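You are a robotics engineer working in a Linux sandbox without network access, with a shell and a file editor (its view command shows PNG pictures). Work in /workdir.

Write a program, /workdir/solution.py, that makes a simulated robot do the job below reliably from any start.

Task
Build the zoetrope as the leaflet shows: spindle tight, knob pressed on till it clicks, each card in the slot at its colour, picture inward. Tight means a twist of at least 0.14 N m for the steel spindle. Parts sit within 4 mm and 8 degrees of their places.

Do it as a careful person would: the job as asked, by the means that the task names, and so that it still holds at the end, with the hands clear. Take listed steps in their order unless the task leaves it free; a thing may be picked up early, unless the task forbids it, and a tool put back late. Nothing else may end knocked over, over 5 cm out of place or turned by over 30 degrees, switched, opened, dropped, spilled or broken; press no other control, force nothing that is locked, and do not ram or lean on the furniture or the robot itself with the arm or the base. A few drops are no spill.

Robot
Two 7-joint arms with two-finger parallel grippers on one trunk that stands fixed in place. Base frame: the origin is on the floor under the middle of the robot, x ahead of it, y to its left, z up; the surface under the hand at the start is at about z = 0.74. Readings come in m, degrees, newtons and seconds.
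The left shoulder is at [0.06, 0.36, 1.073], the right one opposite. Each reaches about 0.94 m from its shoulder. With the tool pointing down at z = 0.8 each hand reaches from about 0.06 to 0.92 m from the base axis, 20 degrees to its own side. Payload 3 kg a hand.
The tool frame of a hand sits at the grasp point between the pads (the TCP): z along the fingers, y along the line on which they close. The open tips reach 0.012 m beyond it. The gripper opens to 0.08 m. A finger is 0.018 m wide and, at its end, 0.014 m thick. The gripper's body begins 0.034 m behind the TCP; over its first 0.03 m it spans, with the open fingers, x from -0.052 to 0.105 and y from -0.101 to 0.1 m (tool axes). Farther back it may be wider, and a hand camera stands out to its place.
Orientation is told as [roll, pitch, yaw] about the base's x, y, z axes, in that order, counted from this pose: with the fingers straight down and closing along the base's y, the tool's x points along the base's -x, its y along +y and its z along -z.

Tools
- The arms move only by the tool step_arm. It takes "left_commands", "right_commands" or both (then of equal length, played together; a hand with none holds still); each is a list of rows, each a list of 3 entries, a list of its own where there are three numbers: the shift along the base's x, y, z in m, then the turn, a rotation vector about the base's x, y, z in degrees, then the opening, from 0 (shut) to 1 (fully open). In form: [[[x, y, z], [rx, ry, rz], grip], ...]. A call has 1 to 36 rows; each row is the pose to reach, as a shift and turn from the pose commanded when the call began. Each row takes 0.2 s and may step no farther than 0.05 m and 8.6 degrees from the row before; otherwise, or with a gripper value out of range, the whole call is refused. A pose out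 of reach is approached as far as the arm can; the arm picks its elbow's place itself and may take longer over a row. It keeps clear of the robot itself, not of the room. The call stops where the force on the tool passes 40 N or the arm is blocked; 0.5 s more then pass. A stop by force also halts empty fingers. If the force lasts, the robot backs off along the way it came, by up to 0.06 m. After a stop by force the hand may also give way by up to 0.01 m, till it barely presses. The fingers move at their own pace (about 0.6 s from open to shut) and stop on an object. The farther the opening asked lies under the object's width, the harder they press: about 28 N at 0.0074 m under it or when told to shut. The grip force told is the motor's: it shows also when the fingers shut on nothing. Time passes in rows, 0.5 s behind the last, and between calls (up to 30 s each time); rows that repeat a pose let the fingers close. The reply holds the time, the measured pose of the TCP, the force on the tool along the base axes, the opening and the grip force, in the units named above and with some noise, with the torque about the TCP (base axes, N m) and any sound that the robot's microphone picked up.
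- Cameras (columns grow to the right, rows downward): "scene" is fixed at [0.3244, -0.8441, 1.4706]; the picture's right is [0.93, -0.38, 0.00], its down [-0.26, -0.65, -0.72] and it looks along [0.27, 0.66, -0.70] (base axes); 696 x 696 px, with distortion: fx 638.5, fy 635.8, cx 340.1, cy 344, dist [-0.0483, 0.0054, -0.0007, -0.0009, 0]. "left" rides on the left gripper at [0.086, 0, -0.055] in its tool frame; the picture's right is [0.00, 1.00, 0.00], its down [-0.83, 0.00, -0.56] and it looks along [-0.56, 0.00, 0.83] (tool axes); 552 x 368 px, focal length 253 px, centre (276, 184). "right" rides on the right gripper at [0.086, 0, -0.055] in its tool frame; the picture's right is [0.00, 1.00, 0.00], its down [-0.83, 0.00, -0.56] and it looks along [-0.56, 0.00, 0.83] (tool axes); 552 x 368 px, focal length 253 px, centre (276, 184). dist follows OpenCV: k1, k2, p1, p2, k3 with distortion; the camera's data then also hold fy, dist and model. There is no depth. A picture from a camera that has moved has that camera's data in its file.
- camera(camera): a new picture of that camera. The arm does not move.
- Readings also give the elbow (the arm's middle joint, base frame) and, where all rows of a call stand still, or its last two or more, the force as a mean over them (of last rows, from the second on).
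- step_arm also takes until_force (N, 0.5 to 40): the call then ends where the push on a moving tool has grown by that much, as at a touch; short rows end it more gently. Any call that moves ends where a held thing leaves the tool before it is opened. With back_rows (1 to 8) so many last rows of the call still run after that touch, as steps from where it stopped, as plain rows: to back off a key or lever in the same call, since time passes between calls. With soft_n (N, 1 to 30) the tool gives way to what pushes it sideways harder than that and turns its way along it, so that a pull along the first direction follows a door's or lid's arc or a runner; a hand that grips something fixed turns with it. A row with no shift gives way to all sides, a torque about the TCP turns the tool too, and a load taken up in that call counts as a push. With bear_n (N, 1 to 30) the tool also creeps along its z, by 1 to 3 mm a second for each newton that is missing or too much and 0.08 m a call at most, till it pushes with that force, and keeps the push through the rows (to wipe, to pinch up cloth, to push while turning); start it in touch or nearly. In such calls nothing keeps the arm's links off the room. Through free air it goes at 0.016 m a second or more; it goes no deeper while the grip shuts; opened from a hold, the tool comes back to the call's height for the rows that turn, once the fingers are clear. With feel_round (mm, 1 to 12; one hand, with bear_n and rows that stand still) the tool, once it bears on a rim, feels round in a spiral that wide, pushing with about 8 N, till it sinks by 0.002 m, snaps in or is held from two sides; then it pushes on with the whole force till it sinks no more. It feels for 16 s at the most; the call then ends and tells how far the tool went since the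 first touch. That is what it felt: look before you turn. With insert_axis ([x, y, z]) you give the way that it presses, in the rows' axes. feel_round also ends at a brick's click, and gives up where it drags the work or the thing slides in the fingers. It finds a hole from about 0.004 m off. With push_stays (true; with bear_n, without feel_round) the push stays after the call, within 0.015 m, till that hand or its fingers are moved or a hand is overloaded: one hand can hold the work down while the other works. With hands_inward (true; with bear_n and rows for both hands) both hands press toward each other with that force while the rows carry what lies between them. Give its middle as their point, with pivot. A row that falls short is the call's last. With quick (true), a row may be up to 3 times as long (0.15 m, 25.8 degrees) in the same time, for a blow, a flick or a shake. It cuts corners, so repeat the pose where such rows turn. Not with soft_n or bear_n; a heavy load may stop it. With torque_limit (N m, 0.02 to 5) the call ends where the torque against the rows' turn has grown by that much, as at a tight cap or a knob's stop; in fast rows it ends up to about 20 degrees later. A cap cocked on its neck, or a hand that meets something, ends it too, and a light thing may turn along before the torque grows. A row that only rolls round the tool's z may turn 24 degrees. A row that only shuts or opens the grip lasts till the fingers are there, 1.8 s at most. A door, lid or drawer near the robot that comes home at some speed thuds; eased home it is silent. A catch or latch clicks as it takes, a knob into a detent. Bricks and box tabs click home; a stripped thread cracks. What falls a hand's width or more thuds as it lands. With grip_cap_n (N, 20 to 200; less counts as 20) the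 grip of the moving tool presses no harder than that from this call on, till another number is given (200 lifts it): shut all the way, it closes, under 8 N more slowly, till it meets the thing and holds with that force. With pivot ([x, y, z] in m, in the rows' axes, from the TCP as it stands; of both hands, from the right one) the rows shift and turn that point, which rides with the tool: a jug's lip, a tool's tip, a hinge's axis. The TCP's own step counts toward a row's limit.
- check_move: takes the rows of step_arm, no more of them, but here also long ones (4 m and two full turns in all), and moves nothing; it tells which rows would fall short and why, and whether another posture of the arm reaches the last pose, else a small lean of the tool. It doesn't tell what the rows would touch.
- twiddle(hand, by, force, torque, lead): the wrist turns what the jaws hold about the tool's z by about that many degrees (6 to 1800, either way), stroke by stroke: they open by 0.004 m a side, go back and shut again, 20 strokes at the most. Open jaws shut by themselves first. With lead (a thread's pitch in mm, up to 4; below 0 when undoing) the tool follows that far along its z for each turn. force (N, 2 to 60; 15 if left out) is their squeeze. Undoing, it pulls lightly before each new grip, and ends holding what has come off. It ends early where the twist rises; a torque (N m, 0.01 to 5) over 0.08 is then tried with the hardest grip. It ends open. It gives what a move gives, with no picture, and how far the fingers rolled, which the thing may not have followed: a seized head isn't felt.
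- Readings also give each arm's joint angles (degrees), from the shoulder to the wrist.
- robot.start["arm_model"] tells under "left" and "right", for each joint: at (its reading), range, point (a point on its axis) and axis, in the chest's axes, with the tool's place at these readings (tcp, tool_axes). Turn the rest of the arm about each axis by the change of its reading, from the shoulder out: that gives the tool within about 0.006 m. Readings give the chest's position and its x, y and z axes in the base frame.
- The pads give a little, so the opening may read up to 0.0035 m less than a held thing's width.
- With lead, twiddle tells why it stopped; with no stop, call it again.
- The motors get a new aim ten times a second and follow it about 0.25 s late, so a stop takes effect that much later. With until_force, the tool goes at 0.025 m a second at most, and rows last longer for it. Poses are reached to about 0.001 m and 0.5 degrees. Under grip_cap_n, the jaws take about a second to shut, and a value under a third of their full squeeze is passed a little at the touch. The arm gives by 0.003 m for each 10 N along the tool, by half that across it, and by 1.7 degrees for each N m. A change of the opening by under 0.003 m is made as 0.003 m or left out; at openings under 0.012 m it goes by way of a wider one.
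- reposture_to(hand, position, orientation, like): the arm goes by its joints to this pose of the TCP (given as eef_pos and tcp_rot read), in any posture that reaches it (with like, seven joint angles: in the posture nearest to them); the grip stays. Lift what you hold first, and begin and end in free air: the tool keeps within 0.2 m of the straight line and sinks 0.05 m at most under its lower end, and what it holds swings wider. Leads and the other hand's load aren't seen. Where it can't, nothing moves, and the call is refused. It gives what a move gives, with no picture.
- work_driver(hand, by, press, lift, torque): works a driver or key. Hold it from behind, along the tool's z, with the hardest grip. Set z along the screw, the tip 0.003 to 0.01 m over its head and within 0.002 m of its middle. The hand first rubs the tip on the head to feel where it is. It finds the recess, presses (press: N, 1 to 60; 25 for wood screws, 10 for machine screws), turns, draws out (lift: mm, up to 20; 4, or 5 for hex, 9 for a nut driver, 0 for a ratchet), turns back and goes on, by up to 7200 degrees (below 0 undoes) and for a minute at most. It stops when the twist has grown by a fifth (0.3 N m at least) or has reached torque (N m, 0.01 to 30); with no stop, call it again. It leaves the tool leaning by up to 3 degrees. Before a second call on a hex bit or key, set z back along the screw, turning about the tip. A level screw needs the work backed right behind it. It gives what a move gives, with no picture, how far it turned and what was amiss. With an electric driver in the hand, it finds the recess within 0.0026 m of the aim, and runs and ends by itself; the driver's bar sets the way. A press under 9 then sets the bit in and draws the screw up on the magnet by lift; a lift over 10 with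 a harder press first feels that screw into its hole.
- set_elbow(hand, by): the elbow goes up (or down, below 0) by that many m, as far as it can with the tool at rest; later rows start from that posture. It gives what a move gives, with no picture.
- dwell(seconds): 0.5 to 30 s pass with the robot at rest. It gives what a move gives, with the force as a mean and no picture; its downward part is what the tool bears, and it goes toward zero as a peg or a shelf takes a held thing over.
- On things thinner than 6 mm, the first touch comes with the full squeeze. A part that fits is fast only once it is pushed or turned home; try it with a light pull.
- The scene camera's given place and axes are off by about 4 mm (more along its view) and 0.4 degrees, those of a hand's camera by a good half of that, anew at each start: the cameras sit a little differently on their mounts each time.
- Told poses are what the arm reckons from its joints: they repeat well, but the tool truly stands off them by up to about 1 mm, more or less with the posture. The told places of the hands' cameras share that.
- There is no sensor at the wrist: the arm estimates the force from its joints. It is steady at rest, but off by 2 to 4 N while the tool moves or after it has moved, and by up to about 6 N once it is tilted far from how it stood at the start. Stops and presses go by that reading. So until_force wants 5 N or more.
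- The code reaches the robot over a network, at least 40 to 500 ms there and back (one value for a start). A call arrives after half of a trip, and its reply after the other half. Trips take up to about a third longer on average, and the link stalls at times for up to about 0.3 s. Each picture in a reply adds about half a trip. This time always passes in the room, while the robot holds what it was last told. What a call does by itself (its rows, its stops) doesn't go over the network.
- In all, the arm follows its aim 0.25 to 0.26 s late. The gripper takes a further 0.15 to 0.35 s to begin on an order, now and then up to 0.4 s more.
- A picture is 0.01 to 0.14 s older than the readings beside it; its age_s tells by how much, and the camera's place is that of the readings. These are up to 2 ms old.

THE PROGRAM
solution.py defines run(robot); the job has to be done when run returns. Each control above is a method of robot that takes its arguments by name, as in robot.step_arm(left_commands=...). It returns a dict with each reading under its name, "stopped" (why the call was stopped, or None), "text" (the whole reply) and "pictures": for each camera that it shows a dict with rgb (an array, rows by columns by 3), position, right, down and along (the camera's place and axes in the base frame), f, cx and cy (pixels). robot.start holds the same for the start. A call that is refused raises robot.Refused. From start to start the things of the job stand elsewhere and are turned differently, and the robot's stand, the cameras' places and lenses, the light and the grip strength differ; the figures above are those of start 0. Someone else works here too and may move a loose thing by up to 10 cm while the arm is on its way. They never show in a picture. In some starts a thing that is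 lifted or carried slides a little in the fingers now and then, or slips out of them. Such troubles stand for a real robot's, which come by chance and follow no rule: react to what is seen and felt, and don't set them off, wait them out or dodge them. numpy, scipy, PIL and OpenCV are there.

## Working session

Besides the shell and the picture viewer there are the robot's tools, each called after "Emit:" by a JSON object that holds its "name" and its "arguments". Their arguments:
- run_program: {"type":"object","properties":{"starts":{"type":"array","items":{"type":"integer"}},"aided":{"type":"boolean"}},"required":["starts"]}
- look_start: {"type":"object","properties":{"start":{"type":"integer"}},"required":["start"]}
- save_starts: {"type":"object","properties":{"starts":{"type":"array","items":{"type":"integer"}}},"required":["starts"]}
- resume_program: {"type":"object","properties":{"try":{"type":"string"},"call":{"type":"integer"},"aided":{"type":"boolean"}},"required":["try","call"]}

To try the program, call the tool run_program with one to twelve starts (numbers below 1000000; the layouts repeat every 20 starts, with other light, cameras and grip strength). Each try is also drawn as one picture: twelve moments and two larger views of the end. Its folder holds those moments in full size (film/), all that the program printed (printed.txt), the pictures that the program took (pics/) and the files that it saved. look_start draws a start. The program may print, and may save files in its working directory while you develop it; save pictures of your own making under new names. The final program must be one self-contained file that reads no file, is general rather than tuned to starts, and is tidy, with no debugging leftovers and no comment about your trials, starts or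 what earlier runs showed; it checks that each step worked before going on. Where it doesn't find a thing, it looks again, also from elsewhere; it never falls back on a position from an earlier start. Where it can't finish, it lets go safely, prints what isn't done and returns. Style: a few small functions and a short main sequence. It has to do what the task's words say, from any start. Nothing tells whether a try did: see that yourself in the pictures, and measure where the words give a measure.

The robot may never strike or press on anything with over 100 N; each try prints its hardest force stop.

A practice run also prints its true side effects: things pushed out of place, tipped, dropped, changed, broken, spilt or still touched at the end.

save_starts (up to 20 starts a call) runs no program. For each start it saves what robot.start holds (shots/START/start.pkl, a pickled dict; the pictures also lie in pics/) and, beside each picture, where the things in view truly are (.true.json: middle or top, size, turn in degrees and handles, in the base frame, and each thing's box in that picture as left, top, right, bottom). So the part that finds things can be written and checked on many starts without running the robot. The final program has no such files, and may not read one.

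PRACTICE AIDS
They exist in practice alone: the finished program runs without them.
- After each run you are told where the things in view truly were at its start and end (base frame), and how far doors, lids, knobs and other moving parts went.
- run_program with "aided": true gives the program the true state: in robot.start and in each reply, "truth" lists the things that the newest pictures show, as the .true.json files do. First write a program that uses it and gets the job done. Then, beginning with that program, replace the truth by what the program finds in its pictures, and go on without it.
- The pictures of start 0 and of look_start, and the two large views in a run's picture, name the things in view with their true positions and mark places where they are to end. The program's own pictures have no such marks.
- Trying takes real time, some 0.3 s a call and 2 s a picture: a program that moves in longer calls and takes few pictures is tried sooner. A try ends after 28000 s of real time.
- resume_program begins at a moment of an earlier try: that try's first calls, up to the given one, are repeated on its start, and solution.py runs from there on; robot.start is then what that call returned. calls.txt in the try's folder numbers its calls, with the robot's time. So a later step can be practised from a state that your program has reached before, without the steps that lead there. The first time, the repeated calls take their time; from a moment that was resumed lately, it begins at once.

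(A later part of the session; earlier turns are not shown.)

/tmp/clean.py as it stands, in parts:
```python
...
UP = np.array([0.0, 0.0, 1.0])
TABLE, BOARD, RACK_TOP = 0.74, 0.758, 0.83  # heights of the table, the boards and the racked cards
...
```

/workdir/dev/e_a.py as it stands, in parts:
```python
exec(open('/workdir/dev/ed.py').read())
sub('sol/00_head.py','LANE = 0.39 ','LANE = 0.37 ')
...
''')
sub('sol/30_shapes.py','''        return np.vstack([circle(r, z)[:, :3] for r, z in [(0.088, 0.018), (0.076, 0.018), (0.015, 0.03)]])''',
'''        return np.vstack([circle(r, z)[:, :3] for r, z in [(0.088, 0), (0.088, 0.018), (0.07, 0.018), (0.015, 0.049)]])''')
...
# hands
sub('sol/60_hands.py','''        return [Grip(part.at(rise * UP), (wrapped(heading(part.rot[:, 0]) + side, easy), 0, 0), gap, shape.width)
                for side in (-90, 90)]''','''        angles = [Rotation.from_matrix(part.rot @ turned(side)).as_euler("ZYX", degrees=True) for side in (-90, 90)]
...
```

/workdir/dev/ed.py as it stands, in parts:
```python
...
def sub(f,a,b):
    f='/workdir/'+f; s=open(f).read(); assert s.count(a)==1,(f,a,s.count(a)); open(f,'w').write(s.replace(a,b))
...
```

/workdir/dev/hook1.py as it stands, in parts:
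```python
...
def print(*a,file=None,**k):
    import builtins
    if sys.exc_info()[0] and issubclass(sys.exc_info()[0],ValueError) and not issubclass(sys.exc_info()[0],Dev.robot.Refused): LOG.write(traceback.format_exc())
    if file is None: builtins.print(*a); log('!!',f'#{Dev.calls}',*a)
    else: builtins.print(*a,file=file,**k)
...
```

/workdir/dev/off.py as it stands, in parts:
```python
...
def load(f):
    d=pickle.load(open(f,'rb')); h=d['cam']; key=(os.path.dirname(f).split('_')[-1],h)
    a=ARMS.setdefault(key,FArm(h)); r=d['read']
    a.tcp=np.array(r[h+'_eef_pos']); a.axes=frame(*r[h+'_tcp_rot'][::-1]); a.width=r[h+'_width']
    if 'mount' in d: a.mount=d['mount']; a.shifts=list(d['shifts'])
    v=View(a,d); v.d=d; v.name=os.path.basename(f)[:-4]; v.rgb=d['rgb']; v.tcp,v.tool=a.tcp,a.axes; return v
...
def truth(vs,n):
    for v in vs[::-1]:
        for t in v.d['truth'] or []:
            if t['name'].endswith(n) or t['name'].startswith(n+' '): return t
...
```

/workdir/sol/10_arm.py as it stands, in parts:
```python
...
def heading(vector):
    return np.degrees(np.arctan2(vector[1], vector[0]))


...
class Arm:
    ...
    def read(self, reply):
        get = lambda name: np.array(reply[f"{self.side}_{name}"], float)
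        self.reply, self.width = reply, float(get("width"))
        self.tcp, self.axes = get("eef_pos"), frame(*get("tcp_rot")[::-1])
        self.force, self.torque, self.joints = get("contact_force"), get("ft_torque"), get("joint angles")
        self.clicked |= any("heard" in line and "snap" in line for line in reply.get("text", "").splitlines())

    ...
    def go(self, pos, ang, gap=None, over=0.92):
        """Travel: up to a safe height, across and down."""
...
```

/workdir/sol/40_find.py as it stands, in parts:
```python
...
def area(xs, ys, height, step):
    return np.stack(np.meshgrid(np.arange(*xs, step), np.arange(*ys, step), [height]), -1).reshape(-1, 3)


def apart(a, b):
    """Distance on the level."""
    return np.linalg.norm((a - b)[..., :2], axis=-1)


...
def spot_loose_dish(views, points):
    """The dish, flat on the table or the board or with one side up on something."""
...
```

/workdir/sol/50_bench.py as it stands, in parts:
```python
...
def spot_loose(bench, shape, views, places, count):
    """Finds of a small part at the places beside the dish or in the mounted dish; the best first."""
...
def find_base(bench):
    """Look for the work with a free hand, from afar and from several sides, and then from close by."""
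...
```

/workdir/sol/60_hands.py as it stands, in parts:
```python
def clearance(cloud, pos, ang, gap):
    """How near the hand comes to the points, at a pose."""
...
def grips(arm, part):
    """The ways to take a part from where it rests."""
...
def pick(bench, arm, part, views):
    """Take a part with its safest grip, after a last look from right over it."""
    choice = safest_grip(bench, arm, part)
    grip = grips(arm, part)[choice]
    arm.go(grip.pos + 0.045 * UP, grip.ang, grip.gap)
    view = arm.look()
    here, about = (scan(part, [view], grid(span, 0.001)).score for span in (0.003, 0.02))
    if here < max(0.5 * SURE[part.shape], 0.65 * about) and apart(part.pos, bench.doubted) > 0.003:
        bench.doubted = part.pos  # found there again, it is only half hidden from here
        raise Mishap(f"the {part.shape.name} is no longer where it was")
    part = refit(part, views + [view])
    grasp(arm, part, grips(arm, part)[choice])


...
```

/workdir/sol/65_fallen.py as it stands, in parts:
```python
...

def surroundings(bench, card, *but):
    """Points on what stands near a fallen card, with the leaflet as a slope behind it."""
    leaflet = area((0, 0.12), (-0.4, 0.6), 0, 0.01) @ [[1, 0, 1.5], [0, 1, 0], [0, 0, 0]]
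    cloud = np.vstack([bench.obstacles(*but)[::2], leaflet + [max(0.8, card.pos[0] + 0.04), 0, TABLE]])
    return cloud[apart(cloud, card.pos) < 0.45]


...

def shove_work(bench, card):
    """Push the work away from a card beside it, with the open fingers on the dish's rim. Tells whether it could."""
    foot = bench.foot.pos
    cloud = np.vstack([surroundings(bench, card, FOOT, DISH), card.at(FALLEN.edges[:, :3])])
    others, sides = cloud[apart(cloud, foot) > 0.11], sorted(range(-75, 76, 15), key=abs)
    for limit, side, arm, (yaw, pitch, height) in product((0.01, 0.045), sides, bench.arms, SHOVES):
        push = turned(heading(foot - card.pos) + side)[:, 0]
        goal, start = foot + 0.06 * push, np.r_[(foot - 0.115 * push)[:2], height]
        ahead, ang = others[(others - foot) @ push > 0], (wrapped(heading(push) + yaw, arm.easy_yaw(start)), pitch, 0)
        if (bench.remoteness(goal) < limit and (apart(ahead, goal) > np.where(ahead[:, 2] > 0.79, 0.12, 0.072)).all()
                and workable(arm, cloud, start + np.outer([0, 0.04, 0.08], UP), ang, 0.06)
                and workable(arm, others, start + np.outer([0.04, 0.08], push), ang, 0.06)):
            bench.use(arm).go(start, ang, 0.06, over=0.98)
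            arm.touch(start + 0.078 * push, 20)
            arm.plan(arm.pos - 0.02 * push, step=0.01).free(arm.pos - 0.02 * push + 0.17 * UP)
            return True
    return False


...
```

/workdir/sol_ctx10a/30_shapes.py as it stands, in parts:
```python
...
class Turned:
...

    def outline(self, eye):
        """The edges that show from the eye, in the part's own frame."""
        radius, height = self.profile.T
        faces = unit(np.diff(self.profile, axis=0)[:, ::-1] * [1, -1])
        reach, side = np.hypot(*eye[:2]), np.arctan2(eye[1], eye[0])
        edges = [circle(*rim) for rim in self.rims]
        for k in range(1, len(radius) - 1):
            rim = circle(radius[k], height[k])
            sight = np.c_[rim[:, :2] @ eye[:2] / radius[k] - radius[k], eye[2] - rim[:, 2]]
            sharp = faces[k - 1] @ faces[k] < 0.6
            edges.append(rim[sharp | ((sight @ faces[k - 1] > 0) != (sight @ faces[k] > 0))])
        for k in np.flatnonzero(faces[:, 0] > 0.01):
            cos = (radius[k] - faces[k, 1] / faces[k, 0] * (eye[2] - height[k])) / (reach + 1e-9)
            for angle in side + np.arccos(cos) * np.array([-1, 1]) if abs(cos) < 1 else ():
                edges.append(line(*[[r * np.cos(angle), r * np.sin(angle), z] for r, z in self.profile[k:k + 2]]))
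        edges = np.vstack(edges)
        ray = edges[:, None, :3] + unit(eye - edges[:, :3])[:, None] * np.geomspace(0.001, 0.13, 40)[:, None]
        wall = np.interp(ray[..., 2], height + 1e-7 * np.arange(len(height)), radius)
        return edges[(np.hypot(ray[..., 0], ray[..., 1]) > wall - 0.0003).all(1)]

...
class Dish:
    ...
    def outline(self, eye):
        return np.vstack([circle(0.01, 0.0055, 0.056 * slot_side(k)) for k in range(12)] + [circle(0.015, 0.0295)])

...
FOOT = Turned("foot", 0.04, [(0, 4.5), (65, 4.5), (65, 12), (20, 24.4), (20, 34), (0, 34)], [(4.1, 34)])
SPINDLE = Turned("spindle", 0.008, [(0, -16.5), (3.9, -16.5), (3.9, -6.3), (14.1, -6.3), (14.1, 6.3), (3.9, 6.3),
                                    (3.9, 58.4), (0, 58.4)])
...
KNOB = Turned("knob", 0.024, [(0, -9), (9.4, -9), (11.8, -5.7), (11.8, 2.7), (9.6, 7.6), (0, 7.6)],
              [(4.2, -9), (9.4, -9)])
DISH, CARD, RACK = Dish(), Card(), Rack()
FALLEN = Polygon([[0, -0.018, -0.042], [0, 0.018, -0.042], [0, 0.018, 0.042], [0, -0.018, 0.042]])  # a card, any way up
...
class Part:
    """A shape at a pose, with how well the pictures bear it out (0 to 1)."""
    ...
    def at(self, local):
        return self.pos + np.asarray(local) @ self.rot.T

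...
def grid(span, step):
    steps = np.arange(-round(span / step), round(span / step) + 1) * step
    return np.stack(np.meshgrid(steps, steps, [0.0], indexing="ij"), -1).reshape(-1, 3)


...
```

```bash
cd /workdir; python3 - <<'E'
exec(open('dev/ed.py').read())
sub('sol/60_hands.py','''    grip = grips(arm, part)[choice]
    arm.go(grip.pos + 0.045 * UP''','''    grip = grips(arm, part)[choice]
    if part.shape is KNOB and part.pos[2] < 0.79 and clearance(bench.dish.at(DISH.hull()), *grip[:3]) < 0:
        shove_work(bench, part)
        return find_base(bench)
    arm.go(grip.pos + 0.045 * UP''')
sub('sol/60_hands.py','"""Take a part with its safest grip, after a last look from right over it."""','"""Take a part with its safest grip, after a last look from right over it; or first move the dish off it."""')
sub('sol/65_fallen.py','''def shove_work(bench, card):
    """Push the work away from a card beside it''','''def shove_work(bench, part):
    """Push the work away from a part beside it''')
sub('sol/65_fallen.py','[surroundings(bench, card, FOOT, DISH), card.at(FALLEN.edges[:, :3])]','[surroundings(bench, part, FOOT, DISH), part.at(part.shape.hull())]')
sub('sol/65_fallen.py','heading(foot - card.pos) + side','heading(foot - part.pos) + side')
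sub('sol/65_fallen.py','''def surroundings(bench, card, *but):
    """Points on what stands near a fallen card,''','''def surroundings(bench, part, *but):
    """Points on what stands near a fallen part,''')
sub('sol/65_fallen.py','''[max(0.8, card.pos[0] + 0.04), 0, TABLE]])
    return cloud[apart(cloud, card.pos) < 0.45]''','''[max(0.8, part.pos[0] + 0.04), 0, TABLE]])
    return cloud[apart(cloud, part.pos) < 0.45]''')
sub('sol/30_shapes.py','''    def outline(self, eye):
        return self.edges
''','''    def outline(self, eye):
        return self.edges

    def hull(self):
        return self.edges[:, :3]
''')
E
cat > dev/t_rec.py <<'E'
exec(open('dev/off.py').read())
TO={'spindle':.021,'dish':.015}
def err(p,vs):
    t=truth(vs,p.shape.name); return f"{p.shape.name} s{p.score:.2f} err{((p.at([0,0,TO[p.shape.name]])-t['centre'])*1000).round(1)} tilt {np.degrees(np.arccos(p.axis[2])):.1f} true {t['tilt']}"
def groups(run,tag,n):
    fs=sorted(glob.glob(f'runs/{run}/p*_{tag}.pkl')); return [fs[i:i+n] for i in range(0,len(fs),n)]
class B: built=[]
for s,p0 in ((205,40),(208,30),(213,30),(217,42)):
    run=f'051_start{s}'; fs=[f for f in sorted(glob.glob(f'runs/{run}/p*_right_sweep.pkl')) if int(os.path.basename(f)[1:4])>p0][:6]
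    vs=[load(f) for f in fs]; B.foot=Part(FOOT,np.r_[truth(vs,'foot')['centre'][:2],TABLE]); B.dish=Part(DISH,np.r_[truth(vs,'dish')['centre'][:2],BOARD])
    t0=time.time(); f=spot_loose(B,SPINDLE,vs,area((0.39, 0.82), (-0.62, 0.16), 0.76, 0.002),6)
    print(s,'survey',err(f[0],vs),[round(float(q.score),2) for q in f[1:]],f'{time.time()-t0:.0f}s')
    fs=[f for f in sorted(glob.glob(f'runs/{run}/p*_inspect.pkl')) if int(os.path.basename(f)[1:4])>p0-4]
    for i in range(0,min(len(fs),16),2):
        vs=[load(f) for f in fs[i:i+2]]; t=truth(vs,'spindle')
        mid=vs[0].eye+.19*vs[0].axes[:,2]
        if t and apart(np.array(t['centre']),mid)<.07:
            f=spot_loose(B,SPINDLE,vs,np.r_[mid[:2],.765]+grid(.12,.002),3); print('   inspect',vs[0].name[:4],err(f[0],vs),[round(float(q.score),2) for q in f[1:]])
for s in (202,206,211):
    run=f'051_start{s}'
    fs=sorted(glob.glob(f'runs/{run}/p*_right_sweep.pkl'))[-18:]
    for i in (0,6):
        vs=[load(f) for f in fs[i:i+6]]; t0=time.time()
        print(s,'survey',err(spot_loose_dish(vs,area((0.42, 0.86), (-0.64, 0.16), 0, 0.006)),vs),f'{time.time()-t0:.0f}s')
    fs=sorted(glob.glob(f'runs/{run}/p*_inspect.pkl'))[-8:]
    for i in (0,4):
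        vs=[load(f) for f in fs[i:i+2]]; mid=vs[0].eye+.19*vs[0].axes[:,2]
        print('   inspect',err(spot_loose_dish(vs,mid+grid(.12,.005)),vs))
E
python3 dev/t_rec.py
```

```text
205 survey spindle s0.61 err[ 0.2 -0.4  0. ] tilt 0.0 true 0 [0.31, 0.28, 0.25, 0.23, 0.2, 0.07] 10s
   inspect p040 spindle s0.62 err[ 0.8 -0.4  0. ] tilt 0.0 true 0 [0.27, 0.19, 0.17]
   inspect p042 spindle s0.65 err[ 0.9 -0.4  0. ] tilt 0.0 true 0 [0.26, 0.19, 0.16]
   inspect p050 spindle s0.63 err[ 1.  -0.2  0. ] tilt 0.0 true 0 [0.25, 0.19, 0.16]
   inspect p052 spindle s0.64 err[ 0.9 -0.1  0. ] tilt 0.0 true 0 [0.28, 0.26, 0.18]
   inspect p067 spindle s0.29 err[  6.8   5.7 -10. ] tilt 0.0 true 0 [0.25, 0.19, 0.18]
   inspect p069 spindle s0.64 err[ 0.7 -0.3  0. ] tilt 0.0 true 0 [0.25, 0.2, 0.18]
208 survey spindle s0.55 err[0.  0.2 0. ] tilt 0.0 true 0 [0.55, 0.4, 0.2, 0.16, 0.16, 0.13] 9s
   inspect p040 spindle s0.61 err[0.4 0.2 0. ] tilt 0.0 true 0 [0.35, 0.12]
   inspect p044 spindle s0.62 err[0.5 0.1 0. ] tilt 0.0 true 0 [0.32, 0.13]
   inspect p046 spindle s0.60 err[0.3 0.2 0. ] tilt 0.0 true 0 [0.32, 0.12]
   inspect p057 spindle s0.61 err[0.4 0.1 0. ] tilt 0.0 true 0 [0.34, 0.12]
   inspect p059 spindle s0.63 err[0.6 0.3 0. ] tilt 0.0 true 0 [0.32, 0.11]
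213 survey spindle s0.55 err[ 0.4 -0.3  0. ] tilt 0.0 true 0 [0.34, 0.22, 0.19, 0.17, 0.17, 0.06] 8s
   inspect p028 spindle s0.56 err[-0.2 -0.3  0. ] tilt 0.0 true 0 [0.23, 0.0]
   inspect p036 spindle s0.52 err[ 0.3 -1.   0. ] tilt 0.0 true 0 [0.22, 0.2, 0.0]
   inspect p038 spindle s0.55 err[ 0.8 -0.8  0. ] tilt 0.0 true 0 [0.23, 0.0]
   inspect p046 spindle s0.58 err[ 0.7 -0.9  0. ] tilt 0.0 true 0 [0.24, 0.22, 0.0]
   inspect p048 spindle s0.55 err[ 0.6 -0.8  0. ] tilt 0.0 true 0 [0.24, 0.19, 0.0]
   inspect p063 spindle s0.56 err[ 0.7 -1.   0. ] tilt 0.0 true 0 [0.24, 0.23, 0.0]
217 survey spindle s0.58 err[-0.4 -0.9  1.3] tilt 14.5 true 15 [0.32, 0.28, 0.28, 0.27, 0.2, 0.19] 9s
202 survey dish s0.81 err[-0.1 -0.1  1.4] tilt 6.6 true 7 5s
202 survey dish s0.77 err[-0.3  0.   1.3] tilt 6.6 true 7 6s
   inspect dish s0.80 err[-0.3 -0.1  0.9] tilt 6.5 true 7
   inspect dish s0.80 err[-0.5 -0.1  1. ] tilt 6.6 true 7
206 survey dish s0.86 err[-1.3  0.1  1.9] tilt 7.6 true 8 5s
206 survey dish s0.79 err[-0.9  0.7  1. ] tilt 7.6 true 8 6s
   inspect dish s0.82 err[-1.3  0.2  1.4] tilt 7.7 true 8
   inspect dish s0.82 err[-1.  -0.1  1.6] tilt 7.6 true 8
211 survey dish s0.84 err[-0.2  0.4  0.8] tilt 11.6 true 11 5s
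211 survey dish s0.75 err[-0.5  0.2  1.3] tilt 11.5 true 11 5s
   inspect dish s0.53 err[-3.3 -0.3  4.5] tilt 8.9 true 11
   inspect dish s0.70 err[-1.7 -0.   2.7] tilt 9.9 true 11
```

```bash
cd /workdir && wc -l sol/*.py && ls runs | tail -30
```

```text
   38 sol/00_head.py
  186 sol/10_arm.py
   63 sol/20_view.py
  212 sol/30_shapes.py
  284 sol/40_find.py
  221 sol/50_bench.py
  241 sol/60_hands.py
  171 sol/65_fallen.py
  251 sol/70_steps.py
   57 sol/90_main.py
 1724 total
049_start1001
049_start1002
049_start1003
049_start1004
049_start1005
049_start1006
049_start1007
049_start1008
049_start1009
050_start1001
050_start1010
050_start1011
050_start1012
050_start1013
050_start1014
050_start1015
050_start1016
050_start1017
050_start1018
050_start1019
051_start200
051_start202
051_start205
051_start206
051_start208
051_start210
051_start211
051_start213
051_start215
051_start217
```

```bash
cd /workdir && cat sol/00_head.py sol/10_arm.py sol/20_view.py
```

```text
"""Builds the zoetrope: spindle, brass ring, dish, knob, then the twelve cards.

Every part is found and measured with the hands' cameras, by fitting its outline to the pictures.
Lengths are in metres and angles in degrees; a tool's orientation is (yaw, pitch, roll).
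"""
from collections import namedtuple
from contextlib import suppress
from copy import copy
from itertools import product

import cv2
import numpy as np
from scipy.optimize import least_squares, linear_sum_assignment
from scipy.spatial.transform import Rotation

UP = np.array([0.0, 0.0, 1.0])
TABLE, BOARD, RACK_TOP = 0.74, 0.758, 0.83  # heights of the table, the boards and the racked cards
SEATS = {"spindle": 0.781, "ring": 0.793, "dish": 0.798, "knob": 0.838, "card": 0.887}  # origins' heights when built
SPINDLE_TIP, THREAD, PITCH, SLOT_RING = 0.84, 0.0085, 0.00125, 0.079
COLOURS = {  # in the leaflet's order, which is the dots' order clockwise; as L, a, b
    "red": (48, 59, 34), "orange": (64, 33, 57), "yellow": (82, -5, 73), "green": (51, -42, 30),
    "teal": (55, -29, -10), "blue": (40, 18, -53), "purple": (43, 39, -43), "pink": (74, 36, -5),
    "brown": (38, 15, 23), "grey": (61, -1, -3), "white": (89, 0, 0), "black": (23, 0, -2)}
TONES = np.array(list(COLOURS.values()), float)
BALL = 0.2  # the least difference in redness between the ball in a card's picture and its ground
FEED = 105  # the heading, from the dish's middle, of the slot that is being filled
LANE = 0.37  # the x of the free lane along the table's front
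CAMERA = np.array([0.0856, 0.0, -0.0546])  # in the tool frame
SIGHT = np.array([-0.5619, 0.0, 0.8272])
FINGER = [(0.0005, 0.0105), (0.014, 0.0105), (0.017, -0.008), (0.028, -0.028), (0.028, -0.045), (0.0005, -0.045)]


class Mishap(Exception):
    """A step did not go as it should; it may be tried again."""


class Blocked(Exception):
    """A step cannot be done as things stand; it is left for later."""


def frame(yaw, pitch=0.0, roll=0.0):
    """Tool axes (columns) for the given angles; a pitch over 0 raises the camera's side."""
    turn = Rotation.from_euler("ZYX", [yaw, pitch, roll], degrees=True)
    return turn.as_matrix() @ np.diag([-1.0, 1.0, -1.0])


def heading(vector):
    return np.degrees(np.arctan2(vector[1], vector[0]))


def wrapped(angle, middle=0.0):
    return middle + (angle - middle + 180) % 360 - 180


class Arm:
    """One arm: tracks its commanded pose, its camera's mount and what it holds."""

    def __init__(self, robot, side):
        self.robot, self.side, self.queue = robot, side, []
        self.sign = 1 if side == "right" else -1
        self.shoulder, self.home = np.array([[0.06, -0.36, 1.073], [0.38, -0.38, 0.99]]) * [1, self.sign, 1]
        self.mount, self.shifts = np.zeros(6), []
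        self.held, self.looks, self.grip_width, self.clicked = None, None, 0.0, False
        self.read(robot.start)
        self.pos, self.rot, self.gap = self.tcp, self.axes, self.width
        self.ang = np.array(robot.start[side + "_tcp_rot"][::-1], float)

    def read(self, reply):
        get = lambda name: np.array(reply[f"{self.side}_{name}"], float)
        self.reply, self.width = reply, float(get("width"))
        self.tcp, self.axes = get("eef_pos"), frame(*get("tcp_rot")[::-1])
        self.force, self.torque, self.joints = get("contact_force"), get("ft_torque"), get("joint angles")
        self.clicked |= any("heard" in line and "snap" in line for line in reply.get("text", "").splitlines())

    def easy_yaw(self, pos):
        """The yaw at which the wrist is in the middle of its range; it turns 160 degrees either way."""
        return heading(pos - self.shoulder) + 45 * self.sign

    def spare(self, pos, ang=(0.0,)):
        """How much farther than to this pose the arm could stretch."""
        along = frame(*ang)[:, 2]
        wrist = pos - 0.207 * along - self.shoulder
        return 0.719 - np.hypot(np.linalg.norm(np.cross(wrist, along)) - 0.088, wrist @ along)

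    def above(self, height):
        """The point over the tool at a height, or nearer to the shoulder if that is out of reach."""
        pos = np.r_[self.pos[:2], height]
        return pos + 1.2 * min(self.spare(pos, self.ang), 0) * unit((pos - self.shoulder) * [1, 1, 0])

    def plan(self, pos=None, ang=None, gap=None, step=0.045, turn=8.3, hold=0):
        """Queue a straight leg that speeds up and slows down over two rows."""
        pos0, ang0, gap0 = self.queue[-1] if self.queue else (self.pos, self.ang, self.gap)
        pos = pos0 if pos is None else np.array(pos, float)
        ang = ang0 if ang is None else np.r_[ang, 0.0, 0.0][:3]
        gap = gap0 if gap is None else gap
        length = max(np.linalg.norm(pos - pos0) / step, np.linalg.norm(ang - ang0) / turn)
        for count in range(1, 999):
            share = np.minimum(np.minimum(np.arange(count), np.arange(count)[::-1]) + 1.0, 3.0)
            if length * share.max() <= share.sum():
                break
        for s in np.r_[np.cumsum(share) / share.sum(), np.ones(hold)]:
            self.queue.append((pos0 + s * (pos - pos0), ang0 + s * (ang - ang0), gap))
        return self

    def play(self, **options):
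        """Send the queued rows. Tells whether they ended at a touch; any other stop is a mishap."""
        queue, self.queue = self.queue, []
        while queue:
            count = 1
            while count < min(36, len(queue)) and np.linalg.norm(queue[count][1] - self.ang) < 175:
                count += 1
            part, queue, start = queue[:count], queue[count:], self.pos
            rows = [[list(pos - self.pos),
                     list(Rotation.from_matrix(frame(*ang) @ self.rot.T).as_rotvec(degrees=True)),
                     float(np.clip(gap / 0.08, 0, 1))] for pos, ang, gap in part]
            self.read(self.robot.step_arm(**{self.side + "_commands": rows}, **options))
            self.pos, self.ang, self.gap = part[-1]
            self.rot, stopped = frame(*self.ang), self.reply["stopped"]
            if stopped and "row's line" in stopped:
                way = unit(self.pos - start)
                self.pos = start + way * (way @ (self.tcp - start))
                return True
            if stopped or any(key.startswith(self.side + " hand out of reach") for key in self.reply):
                short = np.linalg.norm(self.pos - self.tcp) > 0.004 or np.linalg.norm(self.rot - self.axes) > 0.07
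                self.halt([ang for _, ang, _ in part])
                if (stopped or short) and "feel_round" not in options:
                    raise Mishap(f"the {self.side} arm " + (stopped or "does not reach"))
        return False

    def halt(self, guesses):
        """After a stop the commanded pose is the measured one; its angles are near one of the guesses."""
        miss = lambda ang: (frame(*ang) - self.axes).ravel()
        near = min(guesses, key=lambda ang: np.linalg.norm(miss(ang)))
        self.pos, self.rot, self.ang = self.tcp, self.axes, least_squares(miss, near).x

    def move(self, pos=None, ang=None, gap=None, step=0.045, turn=8.3, hold=0, **options):
        return self.plan(pos, ang, gap, step, turn, hold).play(**options)

    def resync(self):
        """In free air the commanded pose is the measured one, but for the motors' small error."""
        miss, twist = self.tcp - self.pos, Rotation.from_matrix(self.axes @ self.rot.T).as_rotvec()
        self.pos = self.pos + miss * (1.0 if np.linalg.norm(miss) > 0.0013 else 0.3)
        self.rot = Rotation.from_rotvec(twist * (1.0 if np.linalg.norm(twist) > 0.018 else 0.3)).as_matrix() @ self.rot

    def free(self, pos=None, ang=None, gap=None, step=0.045, turn=8.3):
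        """A straight move that ends in free air."""
        self.move(pos, ang, gap, step, turn, hold=1)
        self.resync()

    def reposture(self, pos, ang):
        """Go by the joints to a pose high over the table, in the arm's natural posture."""
        bearing, ang = heading(pos - self.shoulder), np.r_[ang, 0.0, 0.0][:3]
        like = [bearing * self.sign, 20, 0, 120, 0, 50, (bearing - ang[0]) * self.sign]
        self.read(self.robot.reposture_to(hand=self.side, position=list(pos), orientation=list(ang[::-1]), like=like))
        self.pos, self.rot, self.ang = self.tcp, self.axes, ang
        if self.reply["stopped"]:
            roll, pitch, yaw = self.reply[self.side + "_tcp_rot"]
            self.halt([[wrapped(yaw, heading(self.tcp - self.shoulder) - self.joints[6] * self.sign), pitch, roll]])
            raise Mishap(f"the {self.side} arm " + self.reply["stopped"])

    def swing(self, pos, ang):
        """Reposture to a pose, by way of an easy one if there is no direct way."""
        high = np.r_[pos[:2], 1.04]
        for detour in [], [(high, [self.easy_yaw(high)])], [(self.home + 0.05 * UP, [0])]:
            with suppress(self.robot.Refused):
                for pose in detour + [(pos, ang)]:
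                    self.reposture(*pose)
                return
        raise Mishap(f"the {self.side} arm finds no way")

    def unwind(self, twist=80):
        """Bring the arm back to its natural posture if its upper part has twisted out of it."""
        if abs(self.joints[2]) > twist:
            self.free(self.above(max(self.pos[2], 1.03)))
            with suppress(self.robot.Refused):
                self.reposture(self.pos, self.ang)

    def go(self, pos, ang, gap=None, over=0.92):
        """Travel: up to a safe height, across and down."""
        ang = np.r_[ang, 0.0, 0.0][:3]
        if np.linalg.norm((pos - self.pos)[:2]) > 0.015 or np.linalg.norm(ang - self.ang) > 15:
            self.unwind()
            if self.pos[2] < over - 0.005:
                self.plan(self.above(over))
            if pos[2] < over - 0.005:
                self.plan([*pos[:2], over], ang, gap)
        self.free(pos, ang, gap)

    def circle(self, middle, turn):
        """Go slowly round an upright axis, the tool turning along."""
        for angle in np.r_[np.linspace(0, turn, int(abs(turn) / 3) + 2), turn]:
            self.queue.append((middle + turned(angle) @ (self.pos - middle), self.ang + [angle, 0, 0], self.gap))
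        self.play()

    def touch(self, pos, force=6.0):
        """Move slowly and straight till the tool meets something; tells whether it did."""
        return self.move(pos, step=0.005, until_force=force)

    def jaws(self, gap, **options):
        self.move(gap=gap, **options)

    def park(self):
        self.free(self.above(max(self.pos[2], 0.99)))
        self.swing(self.home, [0])

    def look(self):
        return View(self, self.robot.camera(camera=self.side)["pictures"][self.side])

    def look_at(self, point, yaw, pitch, distance):
        """Aim the camera at a point, at another pitch if the arm does not reach otherwise."""
        place = lambda tilt: point - frame(yaw, tilt) @ (CAMERA + distance * SIGHT)
        tilts = sorted([pitch, *range(-20, 41, 5)], key=lambda tilt: abs(tilt - pitch))
        tilt = max(tilts, key=lambda tilt: min(self.spare(place(tilt), (yaw, tilt)), 0.015))
        self.go(place(tilt), (yaw, tilt), over=0.86)
        return self.look()

    def in_tool(self, part):
        """A part's pose in the tool frame, centred between the pads."""
        return Part(part.shape, (part.pos - self.tcp) @ self.axes * [1, 0, 1], self.axes.T @ part.rot, part.score)

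    def carried(self, part=None):
        """The held part, or another pose in the tool frame, in the base frame."""
        part = part or self.held
        return Part(part.shape, self.tcp + self.axes @ part.pos, self.axes @ part.rot)


class View:
    """A picture of a hand's camera, with its pose and without the hand's own fingers."""

    def __init__(self, arm, picture):
        self.arm, self.focal = arm, picture["f"]
        self.middle = np.array([picture["cx"], picture["cy"]]) - 0.5
        arm.shifts.append(picture["position"] - arm.tcp - arm.axes @ CAMERA)
        self.told = np.array(picture["position"], float)
        self.axes = Rotation.from_matrix(np.array([picture[key] for key in ("right", "down", "along")]).T).as_matrix()
        self.lab = cv2.cvtColor(np.float32(picture["rgb"]) / 255, cv2.COLOR_RGB2Lab)
        self.clear, self.fields, self.mount = np.ones(self.lab.shape[:2], np.float32), {}, None
        fingers = [[[x, side * (arm.width / 2 + y), z] for x in (-0.009, 0.009) for y, z in FINGER] for side in (-1, 1)]
        self.clear = self.without(arm.tcp + np.array(fingers) @ arm.axes.T).clear

    def without(self, bodies):
        """The picture with what some convex bodies hide left out."""
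        view, clear = copy(self), self.clear.copy()
        for points in bodies:
            cv2.fillConvexPoly(clear, cv2.convexHull(np.int32(self.project(points).clip(-9999, 9999).round())), 0)
        view.clear, view.fields = cv2.erode(clear, np.ones((5, 5)), borderValue=0), {}
        return view

    @property
    def eye(self):
        """The camera's place, with its mount's error and its offset from the tool's readings taken out."""
        if self.mount is not self.arm.mount:
            self.mount = self.arm.mount
            self.place = self.told - np.mean(self.arm.shifts[:12], axis=0) + self.axes @ self.mount[:3]
            self.rot = self.axes @ Rotation.from_rotvec(self.mount[3:]).as_matrix()
        return self.place

    def project(self, points):
        local = (points - self.eye) @ self.rot
        return self.focal * local[..., :2] / np.maximum(local[..., 2:], 0.001) + self.middle

    def normals(self, points, tangents):
        """Unit normals, in the picture, of the curves through the points."""
        along = self.project(points + 0.0001 * tangents) - self.project(points)
        return unit(along[..., ::-1] * [1, -1])

    def grain(self, blur):
        """The direction of the edge at each pixel, as a double angle, as long as it is distinct."""
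        if blur not in self.fields:
            smooth = cv2.GaussianBlur(self.lab, (0, 0), blur)
            dy, dx = np.gradient(smooth, axis=(0, 1))
            xx, yy, xy = (dx * dx).sum(2), (dy * dy).sum(2), (dx * dy).sum(2)
            weight = self.clear / (xx + yy + 3 * np.median(xx + yy) + 0.5 / blur ** 2)
            self.fields[blur] = np.dstack([(xx - yy) * weight, 2 * xy * weight])
        return self.fields[blur]


def unit(vectors):
    return vectors / np.maximum(np.linalg.norm(vectors, axis=-1, keepdims=True), 1e-12)


def sample(image, pixels):
    """Values of an image at an array of pixel places; zero outside it."""
    flat = np.float32(pixels).reshape(-1, 2)
    rows = np.resize(flat, (len(flat) // 1024 + 1, 1024, 2))
    values = cv2.remap(image, rows, None, cv2.INTER_LINEAR).reshape(rows.shape[0] * 1024, -1)
    return values[:len(flat)].reshape(pixels.shape[:-1] + image.shape[2:])
```

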